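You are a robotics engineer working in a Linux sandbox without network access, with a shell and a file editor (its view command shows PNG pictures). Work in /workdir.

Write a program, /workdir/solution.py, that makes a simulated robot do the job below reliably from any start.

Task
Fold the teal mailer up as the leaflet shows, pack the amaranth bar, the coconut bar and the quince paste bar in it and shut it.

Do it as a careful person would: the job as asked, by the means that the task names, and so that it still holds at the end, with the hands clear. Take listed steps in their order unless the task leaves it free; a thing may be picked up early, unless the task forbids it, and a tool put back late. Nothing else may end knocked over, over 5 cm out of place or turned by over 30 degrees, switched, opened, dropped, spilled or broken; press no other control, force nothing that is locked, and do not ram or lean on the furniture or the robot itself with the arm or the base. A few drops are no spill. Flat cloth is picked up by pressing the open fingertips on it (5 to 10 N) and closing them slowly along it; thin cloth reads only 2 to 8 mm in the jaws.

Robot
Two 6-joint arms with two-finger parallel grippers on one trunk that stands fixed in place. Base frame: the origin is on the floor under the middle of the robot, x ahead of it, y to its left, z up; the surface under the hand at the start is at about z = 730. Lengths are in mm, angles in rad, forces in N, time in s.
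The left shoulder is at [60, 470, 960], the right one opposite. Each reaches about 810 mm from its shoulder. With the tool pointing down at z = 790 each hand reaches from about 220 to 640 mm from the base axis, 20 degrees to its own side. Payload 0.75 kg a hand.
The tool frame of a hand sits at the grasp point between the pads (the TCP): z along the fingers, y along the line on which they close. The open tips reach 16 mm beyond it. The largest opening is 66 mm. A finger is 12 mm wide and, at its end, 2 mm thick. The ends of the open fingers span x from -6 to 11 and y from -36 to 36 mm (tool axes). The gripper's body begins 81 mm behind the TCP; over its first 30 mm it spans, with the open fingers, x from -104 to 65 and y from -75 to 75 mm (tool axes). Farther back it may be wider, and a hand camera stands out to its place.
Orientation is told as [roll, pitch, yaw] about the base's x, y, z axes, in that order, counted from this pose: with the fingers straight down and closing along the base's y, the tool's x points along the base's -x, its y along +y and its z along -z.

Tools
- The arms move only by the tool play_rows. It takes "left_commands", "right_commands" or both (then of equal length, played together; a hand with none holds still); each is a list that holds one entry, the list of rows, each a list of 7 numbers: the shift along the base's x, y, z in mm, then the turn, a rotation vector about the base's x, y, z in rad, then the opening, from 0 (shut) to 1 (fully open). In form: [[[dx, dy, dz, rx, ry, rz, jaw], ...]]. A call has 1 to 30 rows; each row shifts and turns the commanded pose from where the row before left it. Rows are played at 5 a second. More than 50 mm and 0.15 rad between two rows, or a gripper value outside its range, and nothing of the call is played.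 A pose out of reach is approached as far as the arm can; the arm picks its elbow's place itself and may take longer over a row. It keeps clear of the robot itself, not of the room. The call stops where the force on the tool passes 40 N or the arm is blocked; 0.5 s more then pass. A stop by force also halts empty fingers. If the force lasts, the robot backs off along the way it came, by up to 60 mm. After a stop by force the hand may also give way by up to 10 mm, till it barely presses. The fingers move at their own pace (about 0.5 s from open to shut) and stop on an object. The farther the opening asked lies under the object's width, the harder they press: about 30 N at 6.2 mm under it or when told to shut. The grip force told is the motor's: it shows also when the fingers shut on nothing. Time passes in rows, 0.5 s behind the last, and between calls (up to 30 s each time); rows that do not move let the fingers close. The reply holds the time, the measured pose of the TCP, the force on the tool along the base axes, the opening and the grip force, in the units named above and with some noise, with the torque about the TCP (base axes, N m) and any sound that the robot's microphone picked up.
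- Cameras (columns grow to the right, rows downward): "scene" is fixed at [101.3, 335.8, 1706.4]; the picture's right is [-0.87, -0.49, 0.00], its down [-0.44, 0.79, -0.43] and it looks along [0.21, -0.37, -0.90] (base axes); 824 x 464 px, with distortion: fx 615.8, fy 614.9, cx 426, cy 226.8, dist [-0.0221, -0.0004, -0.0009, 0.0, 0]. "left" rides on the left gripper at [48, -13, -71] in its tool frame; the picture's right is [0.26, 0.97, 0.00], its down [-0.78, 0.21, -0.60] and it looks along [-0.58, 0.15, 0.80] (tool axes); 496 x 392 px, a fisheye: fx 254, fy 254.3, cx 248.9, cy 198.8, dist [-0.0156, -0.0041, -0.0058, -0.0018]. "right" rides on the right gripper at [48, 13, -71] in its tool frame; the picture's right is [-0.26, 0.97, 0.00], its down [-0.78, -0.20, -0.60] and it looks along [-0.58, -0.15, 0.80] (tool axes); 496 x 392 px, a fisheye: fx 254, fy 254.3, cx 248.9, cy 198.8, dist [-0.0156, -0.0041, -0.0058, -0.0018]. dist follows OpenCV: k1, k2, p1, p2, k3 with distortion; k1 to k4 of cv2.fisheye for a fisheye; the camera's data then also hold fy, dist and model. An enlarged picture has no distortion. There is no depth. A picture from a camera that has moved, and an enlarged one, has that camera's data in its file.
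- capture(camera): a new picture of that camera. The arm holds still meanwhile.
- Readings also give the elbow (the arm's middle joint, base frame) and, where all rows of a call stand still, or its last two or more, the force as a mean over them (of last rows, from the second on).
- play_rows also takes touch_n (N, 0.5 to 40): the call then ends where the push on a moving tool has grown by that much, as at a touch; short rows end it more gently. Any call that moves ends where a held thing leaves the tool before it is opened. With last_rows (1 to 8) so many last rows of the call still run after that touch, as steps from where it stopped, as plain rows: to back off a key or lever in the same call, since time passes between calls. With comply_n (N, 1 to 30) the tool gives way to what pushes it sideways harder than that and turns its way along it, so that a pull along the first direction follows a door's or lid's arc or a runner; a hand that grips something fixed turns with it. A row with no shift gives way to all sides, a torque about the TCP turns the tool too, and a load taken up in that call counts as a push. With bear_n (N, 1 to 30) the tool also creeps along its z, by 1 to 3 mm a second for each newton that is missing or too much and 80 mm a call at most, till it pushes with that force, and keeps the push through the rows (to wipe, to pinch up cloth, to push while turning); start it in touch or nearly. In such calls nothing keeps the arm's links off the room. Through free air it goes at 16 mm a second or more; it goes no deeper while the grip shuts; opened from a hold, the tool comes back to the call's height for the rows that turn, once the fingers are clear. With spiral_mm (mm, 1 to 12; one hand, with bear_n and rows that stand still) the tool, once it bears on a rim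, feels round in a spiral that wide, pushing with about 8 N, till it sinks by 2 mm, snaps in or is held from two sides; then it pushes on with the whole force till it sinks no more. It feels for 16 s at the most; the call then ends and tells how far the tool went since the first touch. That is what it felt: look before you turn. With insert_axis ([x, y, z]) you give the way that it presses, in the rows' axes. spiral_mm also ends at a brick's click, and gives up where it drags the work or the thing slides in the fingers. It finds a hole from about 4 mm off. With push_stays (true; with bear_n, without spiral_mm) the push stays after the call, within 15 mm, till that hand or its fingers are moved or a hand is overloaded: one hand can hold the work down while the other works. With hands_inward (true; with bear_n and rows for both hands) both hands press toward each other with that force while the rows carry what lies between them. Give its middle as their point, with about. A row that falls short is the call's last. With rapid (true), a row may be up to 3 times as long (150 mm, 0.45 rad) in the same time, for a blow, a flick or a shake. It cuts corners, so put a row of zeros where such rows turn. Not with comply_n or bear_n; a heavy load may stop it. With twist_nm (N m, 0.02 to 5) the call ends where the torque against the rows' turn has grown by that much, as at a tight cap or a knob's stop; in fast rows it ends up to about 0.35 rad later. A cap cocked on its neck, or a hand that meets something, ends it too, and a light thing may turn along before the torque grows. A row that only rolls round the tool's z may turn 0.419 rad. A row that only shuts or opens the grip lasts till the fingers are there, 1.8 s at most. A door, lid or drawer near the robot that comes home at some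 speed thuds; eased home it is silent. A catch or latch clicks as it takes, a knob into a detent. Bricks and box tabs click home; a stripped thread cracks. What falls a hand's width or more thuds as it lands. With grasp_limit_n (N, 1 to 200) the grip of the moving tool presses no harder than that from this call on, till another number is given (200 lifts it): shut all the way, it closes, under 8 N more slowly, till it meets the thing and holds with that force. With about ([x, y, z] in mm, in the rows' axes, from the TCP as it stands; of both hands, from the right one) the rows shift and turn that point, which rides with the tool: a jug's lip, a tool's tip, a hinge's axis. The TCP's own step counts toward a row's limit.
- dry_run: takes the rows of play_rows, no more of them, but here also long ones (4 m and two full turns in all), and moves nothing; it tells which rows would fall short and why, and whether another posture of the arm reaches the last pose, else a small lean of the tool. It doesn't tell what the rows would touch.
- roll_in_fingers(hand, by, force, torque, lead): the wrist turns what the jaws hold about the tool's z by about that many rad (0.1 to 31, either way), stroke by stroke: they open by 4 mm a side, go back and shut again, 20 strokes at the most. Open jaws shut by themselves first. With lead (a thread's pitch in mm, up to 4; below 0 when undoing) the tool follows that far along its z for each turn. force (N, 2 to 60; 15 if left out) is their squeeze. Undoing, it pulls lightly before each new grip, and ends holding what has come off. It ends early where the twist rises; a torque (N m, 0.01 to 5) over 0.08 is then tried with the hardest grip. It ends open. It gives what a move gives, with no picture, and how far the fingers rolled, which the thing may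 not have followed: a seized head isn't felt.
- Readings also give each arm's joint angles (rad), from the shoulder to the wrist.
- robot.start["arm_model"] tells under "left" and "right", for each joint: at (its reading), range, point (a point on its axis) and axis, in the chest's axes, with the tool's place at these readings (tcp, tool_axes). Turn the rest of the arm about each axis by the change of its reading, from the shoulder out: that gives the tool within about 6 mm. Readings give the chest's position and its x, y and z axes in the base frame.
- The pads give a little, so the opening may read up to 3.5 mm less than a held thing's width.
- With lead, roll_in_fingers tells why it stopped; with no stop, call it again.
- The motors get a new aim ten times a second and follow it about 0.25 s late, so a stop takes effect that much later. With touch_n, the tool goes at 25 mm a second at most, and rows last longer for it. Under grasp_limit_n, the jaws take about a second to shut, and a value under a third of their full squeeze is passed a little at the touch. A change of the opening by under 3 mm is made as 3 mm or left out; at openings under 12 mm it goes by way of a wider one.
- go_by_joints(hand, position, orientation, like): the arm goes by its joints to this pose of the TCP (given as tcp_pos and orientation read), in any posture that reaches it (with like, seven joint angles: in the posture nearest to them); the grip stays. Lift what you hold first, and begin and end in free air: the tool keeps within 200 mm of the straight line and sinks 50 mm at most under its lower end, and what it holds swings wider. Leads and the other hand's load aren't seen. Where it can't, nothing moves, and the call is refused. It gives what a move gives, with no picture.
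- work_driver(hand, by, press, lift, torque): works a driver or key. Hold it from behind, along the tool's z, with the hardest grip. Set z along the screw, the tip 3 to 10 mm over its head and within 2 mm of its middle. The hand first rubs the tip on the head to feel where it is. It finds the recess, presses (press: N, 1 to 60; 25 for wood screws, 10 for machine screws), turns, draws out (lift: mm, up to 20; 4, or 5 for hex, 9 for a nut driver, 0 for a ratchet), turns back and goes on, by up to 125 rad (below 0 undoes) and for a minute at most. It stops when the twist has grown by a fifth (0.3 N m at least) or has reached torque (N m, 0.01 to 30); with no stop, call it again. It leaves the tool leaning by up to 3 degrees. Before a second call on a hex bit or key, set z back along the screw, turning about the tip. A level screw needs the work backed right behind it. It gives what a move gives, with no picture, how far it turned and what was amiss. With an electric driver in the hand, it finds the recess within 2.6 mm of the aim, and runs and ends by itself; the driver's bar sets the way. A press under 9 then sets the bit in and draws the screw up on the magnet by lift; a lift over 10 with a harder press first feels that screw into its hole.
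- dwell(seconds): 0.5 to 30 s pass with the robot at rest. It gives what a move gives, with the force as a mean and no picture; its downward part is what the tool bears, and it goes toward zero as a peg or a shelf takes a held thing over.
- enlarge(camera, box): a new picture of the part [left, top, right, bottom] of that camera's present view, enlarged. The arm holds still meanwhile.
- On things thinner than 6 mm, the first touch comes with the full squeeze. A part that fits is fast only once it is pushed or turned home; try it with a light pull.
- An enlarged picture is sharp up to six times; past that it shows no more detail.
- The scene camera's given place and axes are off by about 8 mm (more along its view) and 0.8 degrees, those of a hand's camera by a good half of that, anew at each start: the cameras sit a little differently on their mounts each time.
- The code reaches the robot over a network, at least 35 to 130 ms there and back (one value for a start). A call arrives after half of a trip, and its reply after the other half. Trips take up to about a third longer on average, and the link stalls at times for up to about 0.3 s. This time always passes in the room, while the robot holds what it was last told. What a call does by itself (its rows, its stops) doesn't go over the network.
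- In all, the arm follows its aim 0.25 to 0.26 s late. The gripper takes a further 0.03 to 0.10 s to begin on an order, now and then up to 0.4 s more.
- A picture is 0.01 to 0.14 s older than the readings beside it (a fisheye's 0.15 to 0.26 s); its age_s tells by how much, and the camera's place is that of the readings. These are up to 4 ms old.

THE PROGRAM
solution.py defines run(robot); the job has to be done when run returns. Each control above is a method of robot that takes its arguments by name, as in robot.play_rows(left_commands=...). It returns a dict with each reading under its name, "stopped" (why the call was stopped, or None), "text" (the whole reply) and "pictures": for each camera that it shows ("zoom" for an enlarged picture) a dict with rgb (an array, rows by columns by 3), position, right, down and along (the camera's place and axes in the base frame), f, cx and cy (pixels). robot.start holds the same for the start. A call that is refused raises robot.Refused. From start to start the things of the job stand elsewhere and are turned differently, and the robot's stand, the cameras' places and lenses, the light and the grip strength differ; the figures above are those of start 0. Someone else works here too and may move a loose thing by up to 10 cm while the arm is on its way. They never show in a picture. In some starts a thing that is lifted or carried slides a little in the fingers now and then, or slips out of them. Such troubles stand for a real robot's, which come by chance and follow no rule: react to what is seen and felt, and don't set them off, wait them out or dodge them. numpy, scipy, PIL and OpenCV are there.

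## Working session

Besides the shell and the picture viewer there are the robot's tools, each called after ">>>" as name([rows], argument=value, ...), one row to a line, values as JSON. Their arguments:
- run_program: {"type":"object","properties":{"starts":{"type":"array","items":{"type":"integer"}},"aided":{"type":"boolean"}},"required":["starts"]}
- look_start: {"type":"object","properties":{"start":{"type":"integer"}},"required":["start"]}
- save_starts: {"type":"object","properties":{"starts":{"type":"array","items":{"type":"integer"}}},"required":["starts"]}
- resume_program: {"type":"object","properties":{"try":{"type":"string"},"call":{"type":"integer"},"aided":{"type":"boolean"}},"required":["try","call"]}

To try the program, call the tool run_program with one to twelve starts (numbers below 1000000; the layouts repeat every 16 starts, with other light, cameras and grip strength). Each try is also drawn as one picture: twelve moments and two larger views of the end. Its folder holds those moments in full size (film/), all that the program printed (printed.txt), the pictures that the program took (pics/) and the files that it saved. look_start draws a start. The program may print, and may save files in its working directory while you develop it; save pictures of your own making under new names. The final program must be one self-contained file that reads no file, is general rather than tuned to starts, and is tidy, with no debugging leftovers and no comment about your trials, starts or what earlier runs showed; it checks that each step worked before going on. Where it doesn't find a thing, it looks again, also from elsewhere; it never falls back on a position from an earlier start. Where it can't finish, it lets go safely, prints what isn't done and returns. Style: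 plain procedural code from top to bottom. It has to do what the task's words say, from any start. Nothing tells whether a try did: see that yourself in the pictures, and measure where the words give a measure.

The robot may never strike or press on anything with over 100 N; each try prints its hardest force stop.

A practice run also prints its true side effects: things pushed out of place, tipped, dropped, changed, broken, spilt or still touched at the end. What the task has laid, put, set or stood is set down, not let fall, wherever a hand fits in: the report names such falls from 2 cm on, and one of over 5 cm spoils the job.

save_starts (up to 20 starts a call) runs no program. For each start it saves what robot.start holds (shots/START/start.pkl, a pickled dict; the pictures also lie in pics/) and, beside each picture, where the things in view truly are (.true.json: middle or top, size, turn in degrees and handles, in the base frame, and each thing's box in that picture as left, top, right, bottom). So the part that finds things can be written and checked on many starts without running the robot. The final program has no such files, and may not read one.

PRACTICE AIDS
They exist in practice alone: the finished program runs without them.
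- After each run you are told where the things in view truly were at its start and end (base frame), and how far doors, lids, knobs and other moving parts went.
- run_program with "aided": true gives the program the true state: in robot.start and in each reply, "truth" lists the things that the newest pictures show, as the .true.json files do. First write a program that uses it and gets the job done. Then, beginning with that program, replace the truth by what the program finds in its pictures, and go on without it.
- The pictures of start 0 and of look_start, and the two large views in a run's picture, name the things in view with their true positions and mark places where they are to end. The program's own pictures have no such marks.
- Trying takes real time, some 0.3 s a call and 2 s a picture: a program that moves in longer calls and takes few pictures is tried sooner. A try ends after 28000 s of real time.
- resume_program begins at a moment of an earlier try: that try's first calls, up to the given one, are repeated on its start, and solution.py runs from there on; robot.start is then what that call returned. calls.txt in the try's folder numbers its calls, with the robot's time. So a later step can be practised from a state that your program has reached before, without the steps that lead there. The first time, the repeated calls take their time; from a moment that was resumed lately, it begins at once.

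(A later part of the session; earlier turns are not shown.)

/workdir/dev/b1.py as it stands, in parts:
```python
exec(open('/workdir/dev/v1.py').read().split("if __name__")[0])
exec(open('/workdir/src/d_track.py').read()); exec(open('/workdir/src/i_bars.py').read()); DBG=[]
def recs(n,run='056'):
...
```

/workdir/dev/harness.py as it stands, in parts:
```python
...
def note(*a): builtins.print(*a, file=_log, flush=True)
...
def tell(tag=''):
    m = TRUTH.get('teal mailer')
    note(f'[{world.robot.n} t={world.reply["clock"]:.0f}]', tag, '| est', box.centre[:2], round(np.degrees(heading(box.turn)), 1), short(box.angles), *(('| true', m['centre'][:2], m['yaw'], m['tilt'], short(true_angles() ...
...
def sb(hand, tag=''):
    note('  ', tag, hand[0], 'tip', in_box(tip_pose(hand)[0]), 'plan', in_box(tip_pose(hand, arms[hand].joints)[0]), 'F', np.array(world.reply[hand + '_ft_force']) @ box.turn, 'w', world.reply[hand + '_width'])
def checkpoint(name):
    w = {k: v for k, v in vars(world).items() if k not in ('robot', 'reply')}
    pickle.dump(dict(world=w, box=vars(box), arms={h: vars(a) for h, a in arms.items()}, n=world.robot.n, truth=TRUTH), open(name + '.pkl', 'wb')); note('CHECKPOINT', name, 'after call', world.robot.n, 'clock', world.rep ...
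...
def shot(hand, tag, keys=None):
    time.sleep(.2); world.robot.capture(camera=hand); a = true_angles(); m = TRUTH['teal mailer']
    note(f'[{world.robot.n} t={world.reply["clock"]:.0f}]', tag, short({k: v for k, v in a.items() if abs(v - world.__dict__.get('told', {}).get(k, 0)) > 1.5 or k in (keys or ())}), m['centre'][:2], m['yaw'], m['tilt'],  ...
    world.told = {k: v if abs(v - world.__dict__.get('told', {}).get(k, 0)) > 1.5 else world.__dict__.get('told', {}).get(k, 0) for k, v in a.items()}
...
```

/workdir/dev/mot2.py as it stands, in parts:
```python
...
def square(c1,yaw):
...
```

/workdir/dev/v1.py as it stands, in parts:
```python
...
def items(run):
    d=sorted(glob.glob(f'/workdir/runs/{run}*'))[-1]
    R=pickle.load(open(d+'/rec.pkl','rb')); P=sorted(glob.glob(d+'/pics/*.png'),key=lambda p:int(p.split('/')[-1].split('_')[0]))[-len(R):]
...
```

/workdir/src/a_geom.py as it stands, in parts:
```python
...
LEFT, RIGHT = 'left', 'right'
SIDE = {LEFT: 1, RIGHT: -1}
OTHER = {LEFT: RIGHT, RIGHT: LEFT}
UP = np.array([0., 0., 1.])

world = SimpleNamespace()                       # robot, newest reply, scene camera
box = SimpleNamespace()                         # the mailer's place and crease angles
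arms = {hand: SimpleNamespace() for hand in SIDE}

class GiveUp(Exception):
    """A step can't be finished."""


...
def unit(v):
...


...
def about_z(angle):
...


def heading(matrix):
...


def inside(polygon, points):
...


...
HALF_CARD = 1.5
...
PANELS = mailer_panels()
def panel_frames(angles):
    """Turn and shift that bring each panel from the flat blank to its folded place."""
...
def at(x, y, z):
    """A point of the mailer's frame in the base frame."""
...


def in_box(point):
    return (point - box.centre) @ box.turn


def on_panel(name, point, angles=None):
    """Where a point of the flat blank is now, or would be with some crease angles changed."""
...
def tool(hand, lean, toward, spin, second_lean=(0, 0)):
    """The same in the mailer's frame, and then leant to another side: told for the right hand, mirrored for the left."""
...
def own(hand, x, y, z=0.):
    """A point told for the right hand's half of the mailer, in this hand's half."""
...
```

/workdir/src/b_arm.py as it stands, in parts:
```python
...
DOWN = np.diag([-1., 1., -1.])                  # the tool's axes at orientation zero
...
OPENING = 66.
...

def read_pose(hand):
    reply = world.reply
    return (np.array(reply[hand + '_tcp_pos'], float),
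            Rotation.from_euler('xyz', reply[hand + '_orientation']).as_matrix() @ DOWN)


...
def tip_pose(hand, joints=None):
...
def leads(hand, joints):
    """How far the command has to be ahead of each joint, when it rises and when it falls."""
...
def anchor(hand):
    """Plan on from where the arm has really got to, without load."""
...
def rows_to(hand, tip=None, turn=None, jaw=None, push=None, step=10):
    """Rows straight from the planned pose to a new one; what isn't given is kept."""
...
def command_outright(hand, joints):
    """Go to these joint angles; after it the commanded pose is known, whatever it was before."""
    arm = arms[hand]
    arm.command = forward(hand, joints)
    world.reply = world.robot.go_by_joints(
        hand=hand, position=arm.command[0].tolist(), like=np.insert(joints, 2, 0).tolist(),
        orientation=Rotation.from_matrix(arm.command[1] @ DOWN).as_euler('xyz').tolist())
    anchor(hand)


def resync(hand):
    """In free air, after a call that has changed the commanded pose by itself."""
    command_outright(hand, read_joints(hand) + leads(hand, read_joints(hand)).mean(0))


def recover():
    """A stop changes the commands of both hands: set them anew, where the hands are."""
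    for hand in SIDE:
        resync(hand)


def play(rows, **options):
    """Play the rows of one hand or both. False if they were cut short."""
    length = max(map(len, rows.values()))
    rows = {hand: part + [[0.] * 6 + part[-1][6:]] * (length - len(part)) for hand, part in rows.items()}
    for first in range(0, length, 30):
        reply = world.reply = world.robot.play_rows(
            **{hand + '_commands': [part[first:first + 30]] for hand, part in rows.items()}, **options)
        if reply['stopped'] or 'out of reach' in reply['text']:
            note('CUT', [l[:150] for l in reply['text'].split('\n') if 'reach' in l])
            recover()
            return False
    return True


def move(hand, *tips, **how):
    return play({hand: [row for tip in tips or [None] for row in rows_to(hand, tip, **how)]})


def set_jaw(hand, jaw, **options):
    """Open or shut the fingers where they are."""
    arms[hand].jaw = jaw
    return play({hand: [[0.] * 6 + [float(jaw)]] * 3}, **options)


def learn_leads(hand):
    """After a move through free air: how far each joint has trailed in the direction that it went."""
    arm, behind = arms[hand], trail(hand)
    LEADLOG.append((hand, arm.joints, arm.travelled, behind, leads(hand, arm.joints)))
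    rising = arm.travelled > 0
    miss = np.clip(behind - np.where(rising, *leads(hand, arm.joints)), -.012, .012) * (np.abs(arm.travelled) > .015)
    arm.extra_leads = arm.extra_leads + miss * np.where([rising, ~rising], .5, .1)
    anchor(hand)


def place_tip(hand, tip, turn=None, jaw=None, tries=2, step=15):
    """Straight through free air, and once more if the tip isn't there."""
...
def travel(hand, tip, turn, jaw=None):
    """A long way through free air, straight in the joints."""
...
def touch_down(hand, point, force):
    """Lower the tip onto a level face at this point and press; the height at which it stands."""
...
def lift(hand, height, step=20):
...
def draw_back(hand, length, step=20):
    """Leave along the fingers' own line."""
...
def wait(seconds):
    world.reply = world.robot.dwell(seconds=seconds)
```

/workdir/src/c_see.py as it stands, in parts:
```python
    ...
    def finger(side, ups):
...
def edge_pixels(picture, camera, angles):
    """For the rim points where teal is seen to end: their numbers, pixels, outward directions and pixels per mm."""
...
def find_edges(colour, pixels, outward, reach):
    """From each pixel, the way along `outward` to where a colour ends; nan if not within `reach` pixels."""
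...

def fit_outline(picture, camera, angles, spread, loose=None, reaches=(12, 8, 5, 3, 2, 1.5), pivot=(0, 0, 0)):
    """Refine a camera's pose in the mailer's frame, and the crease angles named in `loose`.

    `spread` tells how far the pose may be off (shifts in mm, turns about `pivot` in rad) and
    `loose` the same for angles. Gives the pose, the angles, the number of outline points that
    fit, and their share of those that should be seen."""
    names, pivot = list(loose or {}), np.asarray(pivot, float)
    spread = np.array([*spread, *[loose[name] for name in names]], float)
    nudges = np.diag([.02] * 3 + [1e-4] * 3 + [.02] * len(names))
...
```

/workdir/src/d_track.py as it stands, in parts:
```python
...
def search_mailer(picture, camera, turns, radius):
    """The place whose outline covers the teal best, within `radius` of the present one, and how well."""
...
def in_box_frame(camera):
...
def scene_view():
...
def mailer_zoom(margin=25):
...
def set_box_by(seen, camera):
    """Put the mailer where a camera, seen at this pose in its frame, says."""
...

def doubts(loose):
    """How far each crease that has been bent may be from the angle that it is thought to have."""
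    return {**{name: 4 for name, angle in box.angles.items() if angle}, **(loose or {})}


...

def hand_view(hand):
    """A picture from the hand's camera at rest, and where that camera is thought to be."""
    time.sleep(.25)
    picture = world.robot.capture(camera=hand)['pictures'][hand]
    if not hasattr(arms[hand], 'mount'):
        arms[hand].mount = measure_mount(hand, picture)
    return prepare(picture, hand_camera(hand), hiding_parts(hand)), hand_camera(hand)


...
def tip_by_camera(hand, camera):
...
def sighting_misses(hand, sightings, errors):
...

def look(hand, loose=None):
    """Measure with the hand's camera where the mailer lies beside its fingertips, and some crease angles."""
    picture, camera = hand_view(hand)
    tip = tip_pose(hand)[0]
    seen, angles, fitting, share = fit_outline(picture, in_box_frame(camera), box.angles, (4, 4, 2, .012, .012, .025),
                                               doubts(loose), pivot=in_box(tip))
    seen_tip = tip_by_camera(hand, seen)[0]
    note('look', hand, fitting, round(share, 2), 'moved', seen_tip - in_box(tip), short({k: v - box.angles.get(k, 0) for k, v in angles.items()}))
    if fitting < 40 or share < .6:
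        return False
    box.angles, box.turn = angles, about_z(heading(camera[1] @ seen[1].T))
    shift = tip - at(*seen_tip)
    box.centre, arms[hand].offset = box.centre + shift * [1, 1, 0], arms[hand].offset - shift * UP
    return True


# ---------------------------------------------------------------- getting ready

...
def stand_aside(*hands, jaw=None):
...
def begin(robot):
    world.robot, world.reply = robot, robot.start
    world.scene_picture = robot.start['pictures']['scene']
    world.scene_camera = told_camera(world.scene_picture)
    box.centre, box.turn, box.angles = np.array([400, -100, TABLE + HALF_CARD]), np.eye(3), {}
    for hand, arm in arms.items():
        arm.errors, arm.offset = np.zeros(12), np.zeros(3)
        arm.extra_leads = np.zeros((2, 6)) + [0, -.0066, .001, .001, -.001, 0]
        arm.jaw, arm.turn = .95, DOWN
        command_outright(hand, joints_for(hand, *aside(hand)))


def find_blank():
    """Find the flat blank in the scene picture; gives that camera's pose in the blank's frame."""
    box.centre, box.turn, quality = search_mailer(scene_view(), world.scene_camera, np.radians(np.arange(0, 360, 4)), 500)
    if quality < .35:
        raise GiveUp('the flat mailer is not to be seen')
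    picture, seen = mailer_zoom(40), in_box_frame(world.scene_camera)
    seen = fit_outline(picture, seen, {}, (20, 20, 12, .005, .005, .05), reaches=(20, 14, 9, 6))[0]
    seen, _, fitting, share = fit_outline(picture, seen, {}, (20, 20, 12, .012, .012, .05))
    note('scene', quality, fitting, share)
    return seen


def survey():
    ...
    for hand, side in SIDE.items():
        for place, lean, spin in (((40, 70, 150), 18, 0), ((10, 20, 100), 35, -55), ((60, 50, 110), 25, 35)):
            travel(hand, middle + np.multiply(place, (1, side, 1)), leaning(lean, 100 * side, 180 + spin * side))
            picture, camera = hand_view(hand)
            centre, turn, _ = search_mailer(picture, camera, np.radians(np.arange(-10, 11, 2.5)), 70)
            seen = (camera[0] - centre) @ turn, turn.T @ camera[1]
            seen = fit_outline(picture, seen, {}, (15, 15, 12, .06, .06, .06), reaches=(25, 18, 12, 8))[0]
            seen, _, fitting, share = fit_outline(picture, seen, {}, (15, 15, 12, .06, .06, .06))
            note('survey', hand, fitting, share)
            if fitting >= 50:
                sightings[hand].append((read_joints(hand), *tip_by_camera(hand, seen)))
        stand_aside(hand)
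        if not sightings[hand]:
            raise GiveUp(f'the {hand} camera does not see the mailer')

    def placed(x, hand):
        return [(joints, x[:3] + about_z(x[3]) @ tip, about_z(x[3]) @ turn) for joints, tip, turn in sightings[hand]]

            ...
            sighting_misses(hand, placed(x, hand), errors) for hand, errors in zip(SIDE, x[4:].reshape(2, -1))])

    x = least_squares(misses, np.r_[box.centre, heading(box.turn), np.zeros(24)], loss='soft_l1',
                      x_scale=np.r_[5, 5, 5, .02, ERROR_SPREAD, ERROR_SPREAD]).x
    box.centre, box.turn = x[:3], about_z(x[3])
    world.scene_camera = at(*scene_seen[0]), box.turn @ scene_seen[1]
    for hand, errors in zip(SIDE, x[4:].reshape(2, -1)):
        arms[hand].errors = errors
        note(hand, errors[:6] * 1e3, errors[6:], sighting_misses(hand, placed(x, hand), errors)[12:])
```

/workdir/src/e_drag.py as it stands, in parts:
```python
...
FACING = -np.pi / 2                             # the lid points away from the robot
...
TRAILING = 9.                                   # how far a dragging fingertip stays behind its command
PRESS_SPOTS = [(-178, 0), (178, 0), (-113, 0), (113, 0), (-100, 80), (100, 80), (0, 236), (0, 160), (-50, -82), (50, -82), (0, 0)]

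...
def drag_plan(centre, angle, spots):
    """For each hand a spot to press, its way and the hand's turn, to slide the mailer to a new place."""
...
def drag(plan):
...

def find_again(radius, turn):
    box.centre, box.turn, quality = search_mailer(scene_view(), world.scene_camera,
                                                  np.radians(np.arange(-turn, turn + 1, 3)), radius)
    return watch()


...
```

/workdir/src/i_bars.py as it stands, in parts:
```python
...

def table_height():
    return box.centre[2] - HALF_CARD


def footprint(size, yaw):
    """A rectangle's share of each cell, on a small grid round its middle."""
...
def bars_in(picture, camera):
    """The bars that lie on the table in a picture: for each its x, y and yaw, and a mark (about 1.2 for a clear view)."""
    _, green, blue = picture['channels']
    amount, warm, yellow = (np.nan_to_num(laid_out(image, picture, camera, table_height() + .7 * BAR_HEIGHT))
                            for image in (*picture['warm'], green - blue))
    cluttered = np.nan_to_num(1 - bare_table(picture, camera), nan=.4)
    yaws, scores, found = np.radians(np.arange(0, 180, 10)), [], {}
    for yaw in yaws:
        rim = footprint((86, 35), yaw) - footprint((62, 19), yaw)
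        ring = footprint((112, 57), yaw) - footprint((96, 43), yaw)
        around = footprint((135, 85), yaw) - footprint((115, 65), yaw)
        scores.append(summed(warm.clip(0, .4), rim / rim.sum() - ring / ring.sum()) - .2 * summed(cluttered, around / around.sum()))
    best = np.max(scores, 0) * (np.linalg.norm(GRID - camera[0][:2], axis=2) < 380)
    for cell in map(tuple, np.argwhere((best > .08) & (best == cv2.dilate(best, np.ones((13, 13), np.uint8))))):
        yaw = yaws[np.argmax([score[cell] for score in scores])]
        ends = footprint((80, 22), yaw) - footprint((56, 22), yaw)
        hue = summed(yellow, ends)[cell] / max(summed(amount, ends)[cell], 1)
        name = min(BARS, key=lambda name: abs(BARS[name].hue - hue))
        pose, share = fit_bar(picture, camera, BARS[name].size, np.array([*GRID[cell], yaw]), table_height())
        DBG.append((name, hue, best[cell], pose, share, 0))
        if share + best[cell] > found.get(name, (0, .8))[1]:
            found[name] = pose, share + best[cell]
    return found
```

```bash
cd /workdir; rm -rf dev/src_old; cp -r src dev/src_old; python3 - <<'E'
import re
def sub(f,a,b,n=1):
    s=open(f).read(); assert a in s,(f,a); open(f,'w').write(s.replace(a,b) if n==0 else s.replace(a,b,n))
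sub('src/a_geom.py','''class GiveUp(Exception):
    """A step can't be finished."""''','''class Amiss(Exception):
    """A step has not gone as planned."""''')
sub('src/a_geom.py','# robot, newest reply, scene camera','# robot, newest reply, scene camera, who holds what')
for f in 'b_arm d_track e_drag'.split(): sub(f'src/{f}.py','GiveUp','Amiss',0)
f='src/b_arm.py'
sub(f,'''def read_pose(hand):''','''def take_in(reply):
    world.reply = reply
    world.clicks += 'heard: click' in reply['text']


def read_pose(hand):''')
sub(f,'''    world.reply = world.robot.go_by_joints(
        hand=hand, position=arm.command[0].tolist(), like=np.insert(joints, 2, 0).tolist(),
        orientation=Rotation.from_matrix(arm.command[1] @ DOWN).as_euler('xyz').tolist())''','''    take_in(world.robot.go_by_joints(
        hand=hand, position=arm.command[0].tolist(), like=np.insert(joints, 2, 0).tolist(),
        orientation=Rotation.from_matrix(arm.command[1] @ DOWN).as_euler('xyz').tolist()))''')
s=open(f).read(); i=s.index('def recover'); j=s.index('def move(')
s=s[:i]+'''def play(rows, **options):
    """Play the rows of one hand or both."""
    length = max(map(len, rows.values()))
    rows = {hand: part + [[0.] * 6 + part[-1][6:]] * (length - len(part)) for hand, part in rows.items()}
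    for first in range(0, length, 30):
        take_in(world.robot.play_rows(
            **{hand + '_commands': [part[first:first + 30]] for hand, part in rows.items()}, **options))
        if world.reply['stopped'] or 'out of reach' in world.reply['text']:
            raise Amiss(f'a move was cut short ({world.reply["stopped"] or "out of reach"})')


'''+s[j:]
s=s.replace('    return play({hand: [row for tip','    play({hand: [row for tip').replace("    return play({hand: [[0.]","    play({hand: [[0.]")
s=s.replace("    LEADLOG.append((hand, arm.joints, arm.travelled, behind, leads(hand, arm.joints)))\n","")
s=s.replace("world.reply = world.robot.dwell(seconds=seconds)","take_in(world.robot.dwell(seconds=seconds))")
s=s.replace('"""In free air, after a call that has changed the commanded pose by itself."""','"""After a stop or another call that has changed the commanded pose by itself."""')
open(f,'w').write(s)

f='src/c_see.py'
sub(f,'def fit_outline(','''def support(picture, camera, angles):
    """How well the picture shows the outline that these crease angles give."""
    chosen, pixels, outward, scale = edge_pixels(picture, camera, angles)
    if not len(chosen):
        return 0
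    ways = find_edges(picture['teal'], pixels, outward, np.clip(3 * scale, 2.5, 45))
    return np.nan_to_num(1 / (1 + (ways / scale / 2) ** 2), nan=-.5).sum()


def fit_outline(''')

f='src/d_track.py'
s=open(f).read(); i=s.index('def doubts'); j=s.index('def hand_view')
s=s[:i]+'''def doubts(angles):
    """How far each crease that has been bent may be from the angle that it is thought to have."""
    return {name: 4 for name, angle in angles.items() if angle}


def find_again(radius, turn):
    """Find the mailer with the scene camera, if it may be so many mm and degrees from where it was."""
    box.centre, box.turn, _ = search_mailer(scene_view(), world.scene_camera, np.radians(np.arange(-turn, turn + 1, 3)), radius)
    seen = fit_outline(mailer_zoom(), in_box_frame(world.scene_camera), box.angles,
                       (6, 6, .01, 1e-5, 1e-5, .05), doubts(box.angles))[0]
    set_box_by(seen, world.scene_camera)


'''+s[j:]
i=s.index('def look('); j=s.index('# ---------------------------------------------------------------- getting ready')
s=s[:i]+'''def look(hand, choices=()):
    """Measure with the hand's camera where the mailer lies beside its fingertips, and its crease angles.

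    `choices` lists what some of these angles may be."""
    arms[hand].offset = np.zeros(3)
    picture, camera = hand_view(hand)
    tip, spread = tip_pose(hand)[0], (4, 4, 2, .012, .012, .025)
    for rough_reaches in ((), (26, 20, 14)):
        seen = fit_outline(picture, in_box_frame(camera), box.angles, (15, 15, 2, .005, .005, .08),
                           reaches=rough_reaches, pivot=in_box(tip))[0]
        angles = box.angles
        if choices:
            near = fit_outline(picture, seen, angles, spread, doubts(angles), pivot=in_box(tip))
            angles = max(({**near[1], **choice} for choice in choices), key=lambda angles: support(picture, near[0], angles))
        seen, angles, fitting, share = fit_outline(picture, seen, angles, spread, doubts(angles), pivot=in_box(tip))
        looked(hand, fitting, share, tip_by_camera(hand, seen)[0] - in_box(tip), angles)  #D
        if fitting >= 30 and share >= .6:
            box.angles, box.turn = angles, about_z(heading(camera[1] @ seen[1].T))
            shift = tip - at(*tip_by_camera(hand, seen)[0])
            box.centre, arms[hand].offset = box.centre + shift * [1, 1, 0], -shift * UP
            return
    raise Amiss(f'the {hand} camera does not see the mailer as it should lie')


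def measure(hand, crease, low, high, step=4):
    look(hand, [{crease: angle} for angle in range(low, high + 1, step)])
    return box.angles[crease]


'''+s[j:]
s=s.replace("    world.robot, world.reply = robot, robot.start\n","    world.robot, world.reply, world.clicks, world.holder, world.carried = robot, robot.start, 0, None, None\n")
s=s.replace("    note('scene', quality, fitting, share)\n","").replace("seen, _, fitting, share = fit_outline(picture, seen, {}, (20, 20, 12, .012, .012, .05))\n    return seen","return fit_outline(picture, seen, {}, (20, 20, 12, .012, .012, .05))[0]")
s=s.replace("            note('survey', hand, fitting, share)\n","").replace("if fitting >= 50:","if fitting >= 50 and share >= .6:")
s=s.replace("        note(hand, errors[:6] * 1e3, errors[6:], sighting_misses(hand, placed(x, hand), errors)[12:])\n","")
open(f,'w').write(s)

f='src/e_drag.py'
s=open(f).read(); i=s.index('def find_again')
s=s[:i]+'''def off_place(place):
    """The shift and the turn that bring the mailer to this place, with its lid away from the robot."""
    return np.append(place - box.centre[:2], 0), (FACING - heading(box.turn) + np.pi) % (2 * np.pi) - np.pi


def lies_at(place, near, square):
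    shift, angle = off_place(place)
    return np.linalg.norm(shift) < near and abs(angle) < np.radians(square)


def slide_to(place, spots):
    """Unless it lies there, slide the mailer to this place with a fingertip of each hand on it."""
    if lies_at(place, 14, 5):
        return
    for _ in range(8):
        shift, angle = off_place(place)
        for turned, shifted in ((1, 1), (.5, .5), (.33, .33), (.2, .5), (.3, 0), (0, .5), (.15, 0)):
            centre = box.centre + shifted * shift
            plan = drag_plan(centre, turned * angle, spots) if abs(turned * angle) < 1 else None
            if plan:
                break
        else:
            raise Amiss('the mailer lies where the hands can not slide it')
        drag(plan)
        box.centre, box.turn = centre, about_z(turned * angle) @ box.turn
        stand_aside()
        find_again(80, 30)
        tell(f'dragged {turned} {shifted}')  #D
        if lies_at(place, 9, 3):
            return
    raise Amiss('the mailer does not slide to the working place')
'''
s=s.replace("""    for hand in SIDE:
        sb(hand, 'dragged'); note('   way end', in_box(plan[hand][0][-1]))
""","")
s=s.replace("PRESS_SPOTS = [","""TUCK_PLACE = np.array([287., -60])              # the lid's end is in reach
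FRONT_PLACE = np.array([380., -60])             # the front wall and the left side are in reach
LID_PLACE = np.array([385., 25])                # the right side and the wings are in reach
PACK_PLACE = np.array([380., -40])              # well away from the bars
SIDE_SPOTS = [(-178, 30), (178, 30), (-113, 30), (113, 30)]
FLAT_SPOTS = [""")
open(f,'w').write(s)
E
cat > src/f_fold.py <<'E'


# ---------------------------------------------------------------- fingers on panels

def toe(turn, jaw):
    """From between the fingers' ends to the lowest corner of the lower finger."""
    corners = np.array([(x, y * (jaw * OPENING / 2 + .5), 0) for x in (-5, 5) for y in (-1, 1)]) @ turn.T
    weights = np.exp(2 * (corners[:, 2].min() - corners[:, 2]))
    return weights @ corners / weights.sum()


def hold(hand, spot, turn, force):
    """Press the shut fingertips on a flat part of the mailer."""
    travel(hand, at(*own(hand, *spot)) - 95 * turn[:, 2], turn, 0)
    look(hand)
    point = at(*own(hand, *spot, HALF_CARD))
    place_tip(hand, point - 9 * turn[:, 2], tries=1)
    touch_down(hand, point - toe(turn, 0), force)


def panel_axes(panel, angles):
    """The directions from a panel's crease to its far edge, and out of its inner face."""
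    frame = box.turn @ panel_frames({**box.angles, **angles})[panel][0]
    return frame @ np.cross(UP, PANELS[panel].axis), frame[:, 2]


def toe_to_edge(hand, panel, edge, force):
    """Set the lower finger on the table outside an edge and slide it in till it pushes on the edge."""
    arm, out = arms[hand], box.turn @ np.cross(UP, PANELS[panel].axis)
    reach, foot = toe(arm.turn, arm.jaw), np.array([*on_panel(panel, edge)[:2], table_height()])
    place_tip(hand, foot + 8 * out + 8 * UP - reach)
    arm.offset = arm.offset + (foot[2] - reach[2] - touch_down(hand, foot + 8 * out - reach, 2.5)) * UP
    play({hand: rows_to(hand, push=-6 * UP) + rows_to(hand, foot - reach, push=-2.5 * out - 6 * UP, step=4)
          + rows_to(hand, push=-force * out - 6 * UP)})


def prise(hand, creases, panel, edge, top, force):
    """Push on a flat panel's edge and carry it up; once it has slipped off, it stays a little raised."""
    toe_to_edge(hand, panel, edge, force)
    reach, rows = toe(arms[hand].turn, arms[hand].jaw), []
    for part in np.linspace(0, 1, 7)[1:]:
        angles = {crease: part * top / len(creases) for crease in creases}
        tip, (out, normal) = on_panel(panel, edge, angles) - reach, panel_axes(panel, angles)
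        rows += rows_to(hand, tip, push=force * (.2 * part * normal - (1 + .3 * part) * out), step=6)
    play({hand: rows})
    shot(hand, 'prising')  #D
    move(hand, tip + 12 * (out - normal), push=np.zeros(3), step=14)
    shot(hand, 'prised')  #D


def behind(hand, panel, edge, angles, depth):
    """Where the fingertips are when the lower finger reaches `depth` behind a panel's edge."""
    arm, (out, normal) = arms[hand], panel_axes(panel, angles)
    along = out * (arm.turn[:, 2] @ out) + normal * (arm.turn[:, 2] @ normal)
    point = on_panel(panel, edge, angles) + depth * (unit(along) if along @ normal < 0 else -out)
    return np.array([*point[:2], max(point[2], box.centre[2] + 1)]) - toe(arm.turn, arm.jaw)


def beside(hand, panel, edge, depth, gap):
    """The same for the panel as it is, but `gap` farther out."""
    return behind(hand, panel, edge, {}, depth) + gap * box.turn @ np.cross(UP, PANELS[panel].axis)


def swing(hand, panel, edge, poses, depths, force, step):
    """Lead the lower finger behind a panel's edge through these sets of crease angles."""
    play({hand: [row for angles, depth in zip(poses, np.broadcast_to(depths, len(poses)))
                 for row in rows_to(hand, behind(hand, panel, edge, angles, depth),
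                                    push=force * panel_axes(panel, angles)[1], step=step)]})


def touching(panel, point, angles, turn, gap=0, fingers=(-1, 1)):
    """Where a finger's end is, or both shut, when it lies against a panel's outside and ends over this point."""
    edges = np.array([(x, side * y, -up) for up in range(0, 64, 3) for side in fingers
                      for x in (-5 - .339 * up, 5 + .209 * up) for y in (.088 * up, 1 + .408 * up)])
    edges = edges @ turn.T @ box.turn @ panel_frames({**box.angles, **angles})[panel][0] + point
    over = edges[inside(PANELS[panel].outline, edges), 2]
    return on_panel(panel, point - (over.max(initial=0) + HALF_CARD + gap) * UP, angles)


# ---------------------------------------------------------------- the tuck flap, the front and the back

SPRING_BACK = .62                               # how much of a farther bend stays in a crease


def crease_flap(name, edge, turn_at, prising, top, seconds, wanted):
    """With the right hand, prise a flap up and bend it over till it stays at the wanted angle."""
    for _ in range(4):
        first = box.angles.get(name, 0)
        if first < 12:
            prise(RIGHT, [name], name, edge, *prising)
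            toe_to_edge(RIGHT, name, edge, 4)
        else:
            place_tip(RIGHT, beside(RIGHT, name, edge, 12, 8), tries=1)
        for part in np.array_split(np.linspace(first + 10, top, 14), 2):
            arms[RIGHT].turn = turn_at(part[0])
            swing(RIGHT, name, edge, [{name: angle} for angle in part], 12, 4, 9)
        shot(RIGHT, 'bent')  #D
        wait(seconds)
        swing(RIGHT, name, edge - 2 * UP, [{name: angle} for angle in np.linspace(top - 10, 65, 6)], 10, 0, 14)
        lift(RIGHT, 45)
        box.angles[name] = wanted
        angle = measure(RIGHT, name, 0, 120)
        if angle > wanted - 7:
            return
        arms[RIGHT].turn = turn_at(angle)
        if angle > 50:
            top = min(top + (wanted - angle) / SPRING_BACK, 175)
    raise Amiss(f'the {name} flap does not stay up')


def crease_tuck():
    """Crease the tuck flap to just under square: so it will press on the front wall and hold the lid shut."""
    slide_to(TUCK_PLACE, FLAT_SPOTS)
    hold(LEFT, (10, 135), tool(LEFT, 32, -20, -120), 16)
    turn, edge = tool(RIGHT, 28, 0, 180, (8, 90)), np.array([30, 262.9, -HALF_CARD])
    travel(RIGHT, on_panel('tuck', edge) + box.turn @ [0, 9, 46] - toe(turn, 1), turn, 1)
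    look(RIGHT)
    crease_flap('tuck', edge, lambda angle: turn, (48, 11), TUCK_TOP, .5, TUCK_WANTED)
    lift(LEFT, 40)


def lift_back():
    """Bend the back wall so far that the lid's end stays off the table."""
    slide_to(TUCK_PLACE, SIDE_SPOTS + [(0, 0)])
    hold(LEFT, (25, -10), tool(LEFT, 25, 0, -150), 14)
    turn, edge = tool(RIGHT, 25, 0, 180, (18, 90)), np.array([15, 211.4, -HALF_CARD]) + (15, 0, 0)
    travel(RIGHT, on_panel('lid', edge) + box.turn @ [0, 14, 76] - toe(turn, 1), turn, 1)
    look(RIGHT)
    if box.angles.get('back', 0) < 4:
        prise(RIGHT, ['back'], 'lid', edge, 38, 4)
        box.angles['back'] = 7
    first = measure(RIGHT, 'back', 0, 30, 2)
    move(RIGHT, beside(RIGHT, 'lid', edge, 18, 14), step=14)
    angles = np.interp(range(9), [0, 4, 8], [first, first + 20, 70])
    swing(RIGHT, 'lid', edge, [{'back': angle, 'lid': min(10, angle - first)} for angle in angles], 18, 1.5, 14)
    shot(RIGHT, 'bent')  #D
    swing(RIGHT, 'lid', edge, [{'back': angle} for angle in (60, 50, 42)], 18, 0, 25)
    lift(RIGHT, 50)
    box.angles['back'] = 26
    if measure(RIGHT, 'back', 0, 50, 2) < 17:
        raise Amiss('the back wall has not come up')
    lift(LEFT, 70)
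    stand_aside()


def raise_front():
    slide_to(FRONT_PLACE, SIDE_SPOTS)
    hold(LEFT, (25, 35), tool(LEFT, 28, 15, -150), 17)
    edge = np.array([42, -110.1, -HALF_CARD])

    def turn_at(angle):
        return tool(RIGHT, 8, 0, 0, (14 if angle < 70 else 19, -90))

    travel(RIGHT, on_panel('front', edge) + box.turn @ [0, -10, 46] - toe(turn_at(0), 1), turn_at(0), 1)
    look(RIGHT)
    crease_flap('front', edge, turn_at, (42, 13), 138, 30, 85)
    lift(LEFT, 40)


def raise_back():
    slide_to(FRONT_PLACE, SIDE_SPOTS)
    lift(LEFT, 50)
    hold(LEFT, (125, -10), tool(LEFT, 40, 0, 0), 14)
    turn, edge, top = tool(RIGHT, 38, 0, 0, (8, 90)), np.array([15, 211.4, -HALF_CARD]), 146
    travel(RIGHT, at(110, 60, 190), turn, 1)
    travel(RIGHT, beside(RIGHT, 'lid', edge, 18, 8) - 70 * turn[:, 2], turn)
    look(RIGHT)
    for _ in range(3):
        first, lid = box.angles['back'], box.angles.get('lid', 0)
        place_tip(RIGHT, beside(RIGHT, 'lid', edge, 18, 8), tries=1)
        angles = np.linspace(first, top, int((top - first) / 8))
        swing(RIGHT, 'lid', edge, [{'back': angle, 'lid': lid + min(10, (angle - first) / 3)} for angle in angles],
              np.interp(angles, [25, 70], [16, 26]), 1.5, 14)
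        shot(RIGHT, 'bent')  #D
        wait(20)
        wait(20)
        swing(RIGHT, 'lid', edge - 2 * UP, [{'back': angle} for angle in np.linspace(top - 3, 80, 6)], 20, 0, 20)
        lift(RIGHT, 60)
        box.angles.update(back=84, lid=9)
        if measure(RIGHT, 'back', 20, 110, 3) > 77:
            stand_aside(RIGHT)
            lift(LEFT, 90)
            return
        top += 5
    raise Amiss('the back wall does not stay up')
E
sed -i 's/np.array(\[15, 211.4, -HALF_CARD\]) + (15, 0, 0)/np.array([30, 211.4, -HALF_CARD])/' src/f_fold.py
cat > src/g_sides.py <<'E'


# ---------------------------------------------------------------- holding the mailer by its front wall

def stand_by(hand):
    travel(hand, at(*own(hand, 200, -35, 160)), tool(hand, 30, 0, 135))


def let_go_front():
    if world.holder:
        hand, world.holder = world.holder, None
        move(hand, push=np.zeros(3))
        set_jaw(hand, .4)
        draw_back(hand, 110)
        stand_by(hand)


def grip_front(hand):
    """Take the front wall between the fingers, near this hand's end of it."""
    turn, spot = tool(hand, 37, 0, 180, (2, -90)), own(hand, 31, -97.5)
    travel(hand, at(*own(hand, 120, -70, 150)), turn, .5)
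    travel(hand, on_panel('front', spot) - 50 * turn[:, 2], turn)
    look(hand)
    place_tip(hand, on_panel('front', spot), tries=1)
    world.holder = hand
    set_jaw(hand, 0, grasp_limit_n=30)
    if not 1 < world.reply[hand + '_width'] < 5:
        raise Amiss('the fingers have missed the front wall')


def hold_front(hand, place):
    """Hold the mailer down by its front wall, and first slide it to this place unless it lies there."""
    if world.holder != hand:
        let_go_front()
        grip_front(hand)
    if not lies_at(place, 20, 6):
        shift, angle = off_place(place)
        grip, turn = tip_pose(hand, arms[hand].joints)[0] - box.centre, about_z(angle)
        move(hand, push=np.zeros(3))
        move(hand, box.centre + shift + turn @ grip, turn=turn @ arms[hand].turn, step=8)
        box.centre, box.turn = box.centre + shift, turn @ box.turn
    if not arms[hand].push.any():
        move(hand, push=-12 * UP)
        look(hand)


# ---------------------------------------------------------------- the ears

def fold_ear(hand, end):
    """Push an ear round with the shut fingers, far enough for it to stay square."""
    name, top = f'{hand} {end} ear', 155
    hold_front(OTHER[hand], FRONT_PLACE)
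    turn = tool(hand, 45, -27, -54) if end == 'back' else tool(hand, 43, -10, -50)

    def place(angle, gap=0):
        height = 51.5 + np.interp(angle, [30, 110], [12, 34])
        return touching(name, own(hand, 118, height if end == 'back' else -height), {name: angle}, turn, gap)

    travel(hand, place(0, 8) - 70 * turn[:, 2], turn, 0)
    look(hand)
    place_tip(hand, place(0, 8), tries=1)
    move(hand, *map(place, np.linspace(0, top, 8)), step=9)
    shot(hand, 'bent')  #D
    wait(15)
    move(hand, *[place(angle, 3) for angle in (130, 105, 80)], step=12)
    draw_back(hand, 70)
    box.angles[name] = 90
    if end == 'back':
        measure(hand, 'back', 60, 95, 3)
    if measure(hand, name, 0, 130, 5) < 65:
        raise Amiss(f'the {name} does not stay folded')


def straighten_back(hand, place):
    """Bring the back wall upright again by a push on the lid."""
    hold_front(OTHER[hand], place)
    turn = tool(hand, 38, 0, 0, (8, 90))

    def against(angle, gap=0):
        return touching('lid', own(hand, 30, 195), {'back': angle}, turn, gap)

    travel(hand, at(*own(hand, 170, 70, 190)), turn, 0)
    travel(hand, against(60, 6) - 45 * turn[:, 2], turn)
    place_tip(hand, against(60, 6), tries=1)
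    move(hand, *map(against, (70, 80, 91)), step=9)
    move(hand, against(78, 3), step=12)
    draw_back(hand, 60)
    box.angles['back'] = 85
    measure(hand, 'back', 60, 100, 3)
    travel(hand, at(*own(hand, 190, 30, 190)), turn)


# ---------------------------------------------------------------- the side walls

def rolled(hand, outer, roll):
    return {hand + ' outer': outer, hand + ' top': .35 * roll, hand + ' inner': .65 * roll}


def latched(hand):
    return {hand + ' outer': 90, hand + ' top': 81, hand + ' inner': 98}


def raise_side(hand, place):
    """Prise the side's free edge off the table, get behind it and crease the side wall."""
    hold_front(OTHER[hand], place)
    inner, edge = hand + ' inner', own(hand, 205.6, -27, -HALF_CARD)
    box.angles.update(rolled(hand, 0, 0))
    travel(hand, at(*own(hand, 200, -27, 70)), tool(hand, 10, 0, 90), .6)
    look(hand)
    prise(hand, [hand + ' top', inner], inner, edge, 56, 9)
    box.angles[inner], arms[hand].turn = 12, tool(hand, 18, 0, 88, (3, -90))
    move(hand, beside(hand, inner, edge, 15, 14), step=14)
    poses = [(0, 12), (11, 23), (22, 32), (34, 32), (45, 32), (60, 32), (75, 34), (90, 35), (90, 45), (90, 56)]
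    swing(hand, inner, edge, [rolled(hand, *pose) for pose in poses], 15, 1.5, 12)
    shot(hand, 'up')  #D
    wait(3)
    swing(hand, inner, edge - 3 * UP, [rolled(hand, *pose) for pose in ((90, 45), (70, 35), (45, 30))], 12, 0, 16)
    lift(hand, 40)
    box.angles.update(rolled(hand, 50, 30))
    look(hand, [rolled(hand, outer, roll) for outer in range(0, 71, 5) for roll in (5, 20, 35)])
    if box.angles[hand + ' outer'] < 25:
        raise Amiss(f'the {hand} side has not come up')


def roll_side(hand, place):
    """Stand the side wall up, roll its inner wall over the ears and press it home till the tab clicks."""
    hold_front(OTHER[hand], place)
    inner, side, y, clicks = hand + ' inner', SIDE[hand], -18, world.clicks

    def leading(outer, roll, gap=0):
        turn = tool(hand, 20, 0, 90, (np.interp(outer, [50, 86], [2, 10]), -90))
        end = touching(inner, own(hand, 172, y), rolled(hand, outer, roll), turn, gap, (side,))
        return end - side * turn[:, 1] * 14, turn, 28 / OPENING

    def astride(x, z, width, lean):
        turn = tool(hand, lean, 0, 90, (10, -90))
        return at(*own(hand, x, y, z)) - side * turn[:, 1] * width / 2, turn, width / OPENING

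    tip, turn, jaw = leading(35, 25, 12)
    travel(hand, tip + box.turn @ own(hand, 22, 0, 60), turn, jaw)
    look(hand)
    place_tip(hand, *leading(35, 25, 12), tries=1)
    play({hand: [row for pose in ((50, 30), (70, 35), (86, 42)) for row in rows_to(hand, *leading(*pose), step=9)]},
         grasp_limit_n=14)
    shot(hand, 'landed')  #D
    for *pose, push in ((71, 72, 28, 20, 5), (70, 61, 28, 20, 9), (70, 49, 24, 14, 9), (69, 38, 21, 6, 7),
                        (63, 30, 26, 3, 4), (56, 13, 30, 0, 2)):
        play({hand: rows_to(hand, *astride(*pose), push=-push * UP, step=4)})
        shot(hand, 'plunge')  #D
    try:
        play({hand: rows_to(hand, at(*own(hand, 77, y - 4, 16)), jaw=.2, push=np.zeros(3), step=2) + rows_to(hand) * 2},
             grasp_limit_n=30)
    except Amiss:                               # snapping in, the inner wall leaves the fingers, which ends the call
        resync(hand)
        resync(OTHER[hand])
        move(OTHER[hand], push=-12 * UP)
    shot(hand, 'snapped')  #D
    move(hand, at(*own(hand, 80, y - 2, 18)), step=3)
    for grip, outward, down in ((14, 0, 22), (14, 8, 27), (20, 12, 27)):
        if world.clicks == clicks:
            set_jaw(hand, 0, grasp_limit_n=grip)
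            move(hand, push=box.turn @ own(hand, outward, 0, -down))
            wait(1)
            shot(hand, 'pinch', [hand + ' top'])  #D
    move(hand, push=np.zeros(3))
    set_jaw(hand, .4)
    box.angles.update(latched(hand))
    anchor(hand)
    move(hand, at(*own(hand, 80, -32, 75)), at(*own(hand, 110, -45, 120)), step=14)
    look(hand, [latched(hand)] + [rolled(hand, outer, roll) for outer in range(40, 81, 8) for roll in (40, 70, 100, 130)])
    if box.angles[hand + ' outer'] < 84:
        raise Amiss(f'the {hand} wall has sprung open')
    if world.clicks == clicks:
        press_wall(hand, 22)
        shot(hand, 'pressed', [hand + ' top'])  #D
        move(hand, push=np.zeros(3))
        draw_back(hand, 80)
    stand_by(hand)


def press_wall(hand, force):
    """Press the shut fingertips on the top of this hand's side wall."""
    turn = tool(hand, 40, 0, -90)
    travel(hand, at(*own(hand, 175, -20, 130)), turn, 0)
    travel(hand, at(*own(hand, 125, 10, 110)), turn)
    look(hand)
    place_tip(hand, at(*own(hand, 81, 10, 68)))
    touch_down(hand, at(*own(hand, 80, 10, 61)), force)
E
cat > src/h_lid.py <<'E'


# ---------------------------------------------------------------- the lid

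def fold_wing(hand):
    """Push a wing round with the shut fingers, which turn along with it."""
    hold_front(OTHER[hand], LID_PLACE)
    name = hand + ' wing'

    def pose(angle, give=0, gap=0):
        toward = np.interp(angle, [20, 130], [30, -16])
        turn = tool(hand, 64, toward, 88 + toward)
        return touching(name, own(hand, 110, 148), {name: angle, 'lid': box.angles['lid'] + give}, turn, gap), turn

    tip, turn = pose(0, 0, 10)
    travel(hand, at(*own(hand, 220, 40, 150)), turn, 0)
    travel(hand, tip - 40 * turn[:, 2], turn)
    measure(hand, 'lid', -8, 24, 3)
    place_tip(hand, *pose(0, 0, 10), tries=1)
    stops = ((0, 0), (20, 8), (45, 10), (70, 7), (90, 3), (115, -2), (140, -6), (158, -8))
    play({hand: [row for stop in stops for row in rows_to(hand, *pose(*stop), step=9)]})
    shot(hand, 'bent')  #D
    wait(15)
    move(hand, *[pose(angle, -4, 3)[0] for angle in (135, 110, 85)], step=12)
    draw_back(hand, 70)
    box.angles[name] = 95
    if measure(hand, name, 0, 130, 5) < 85:
        raise Amiss(f'the {name} does not stay folded')
    stand_by(hand)


def open_lid():
    """Bend the lid back by a wing's edge, so that a hand fits into the box."""
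    hold_front(RIGHT, LID_PLACE)
    turn = tool(LEFT, 64, 0, 88)

    def against(lid, gap=0):
        return on_panel('left wing', own(LEFT, 131 + gap, 168), {'lid': lid}) + 20 * turn[:, 2]

    travel(LEFT, against(box.angles['lid'], 12) - 90 * turn[:, 2], turn, 0)
    first = measure(LEFT, 'lid', -50, 20, 3)
    place_tip(LEFT, against(first, 12), tries=1)
    move(LEFT, *map(against, np.linspace(first, LID_BACK, 9)), step=9)
    shot(LEFT, 'bent')  #D
    wait(5)
    move(LEFT, *[against(lid, 5) for lid in np.linspace(LID_BACK, -30, 4)], step=12)
    draw_back(LEFT, 90)
    box.angles['lid'] = -45
    if measure(LEFT, 'lid', -70, 20, 3) > -36:
        raise Amiss('the lid does not stay open')
    stand_by(LEFT)
    hold_front(RIGHT, PACK_PLACE)
    let_go_front()
    stand_aside(RIGHT)


def shut_lid():
    """Tip the lid forward, then lead it down between the open fingers, which bend the tuck flap in behind the front wall."""
    if not lies_at(PACK_PLACE, 20, 6):
        hold_front(RIGHT, PACK_PLACE)
        let_go_front()
    press_wall(LEFT, 10)
    turn = tool(RIGHT, 38, 0, 0, (8, 90))

    def against(lid, gap=0):
        return touching('lid', own(RIGHT, 25, 190), {'lid': lid}, turn, gap)

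    def astride(lid, tuck, wider=0):
        angles = {'lid': lid, 'tuck': tuck}
        back, front = (on_panel(name, (10, y, -HALF_CARD), angles) for name, y in (('lid', 176), ('tuck', 235)))
        span = (back - front) @ box.turn
        width = np.linalg.norm(span) + wider
        return (back - unit(back - front) * width / 2,
                tool(RIGHT, 4, 0, 0, (np.degrees(np.arctan2(span[2], span[1])), -90)), width / OPENING)

    if box.angles['lid'] < 15:
        first = box.angles['lid'] - 10
        travel(RIGHT, at(190, 90, 170), turn, 0)
        travel(RIGHT, against(first, 8) + box.turn @ [75, 0, 20], turn)
        look(RIGHT)
        place_tip(RIGHT, against(first, 8), tries=1)
        move(RIGHT, *map(against, np.linspace(first, 58, 8)), step=10)
        shot(RIGHT, 'tipped')  #D
        move(RIGHT, *[against(lid, 4) for lid in (40, 20)], step=12)
        draw_back(RIGHT, 45)
        box.angles['lid'] = 24
        measure(RIGHT, 'lid', -10, 45, 3)
    tip, turn, jaw = astride(box.angles['lid'], box.angles['tuck'], 8)
    travel(RIGHT, tip - 55 * turn[:, 2], turn, jaw)
    look(RIGHT)
    place_tip(RIGHT, *astride(box.angles['lid'], box.angles['tuck'], 8), tries=1)
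    for stop in ((40, 105), (50, 116), (58, 117), (66, 117), (70, 108, 10), (78, 100, 18), (90, 90, 14)):
        play({RIGHT: rows_to(RIGHT, *astride(*stop), step=5)})
        shot(RIGHT, f'lid {stop}')  #D
    move(RIGHT, push=-8 * UP)
    shot(RIGHT, 'down')  #D
    checkpoint('shut')  #D
    wait(30)
    move(RIGHT, push=np.zeros(3))
    lift(RIGHT, 28, 6)
    draw_back(RIGHT, 70)
    box.angles.update(lid=90, tuck=90)
    if measure(RIGHT, 'lid', 30, 94, 3) < 83:
        raise Amiss('the lid does not stay shut')
    move(LEFT, push=np.zeros(3))
    draw_back(LEFT, 90)
    stand_aside()
E
python3 - <<'E'
s=open('/workdir/src/i_bars.py').read()
s=s.replace("def table_height():\n    return box.centre[2] - HALF_CARD\n\n\n","").replace("        DBG.append((name, hue, best[cell], pose, share, 0))\n","")
open('/workdir/src/i_bars.py','w').write(s)
s=open('/workdir/src/a_geom.py').read()
s=s.replace("def in_box(point):","def table_height():\n    return box.centre[2] - HALF_CARD\n\n\ndef in_box(point):")
open('/workdir/src/a_geom.py','w').write(s)
E
```

```text
(no output)
```

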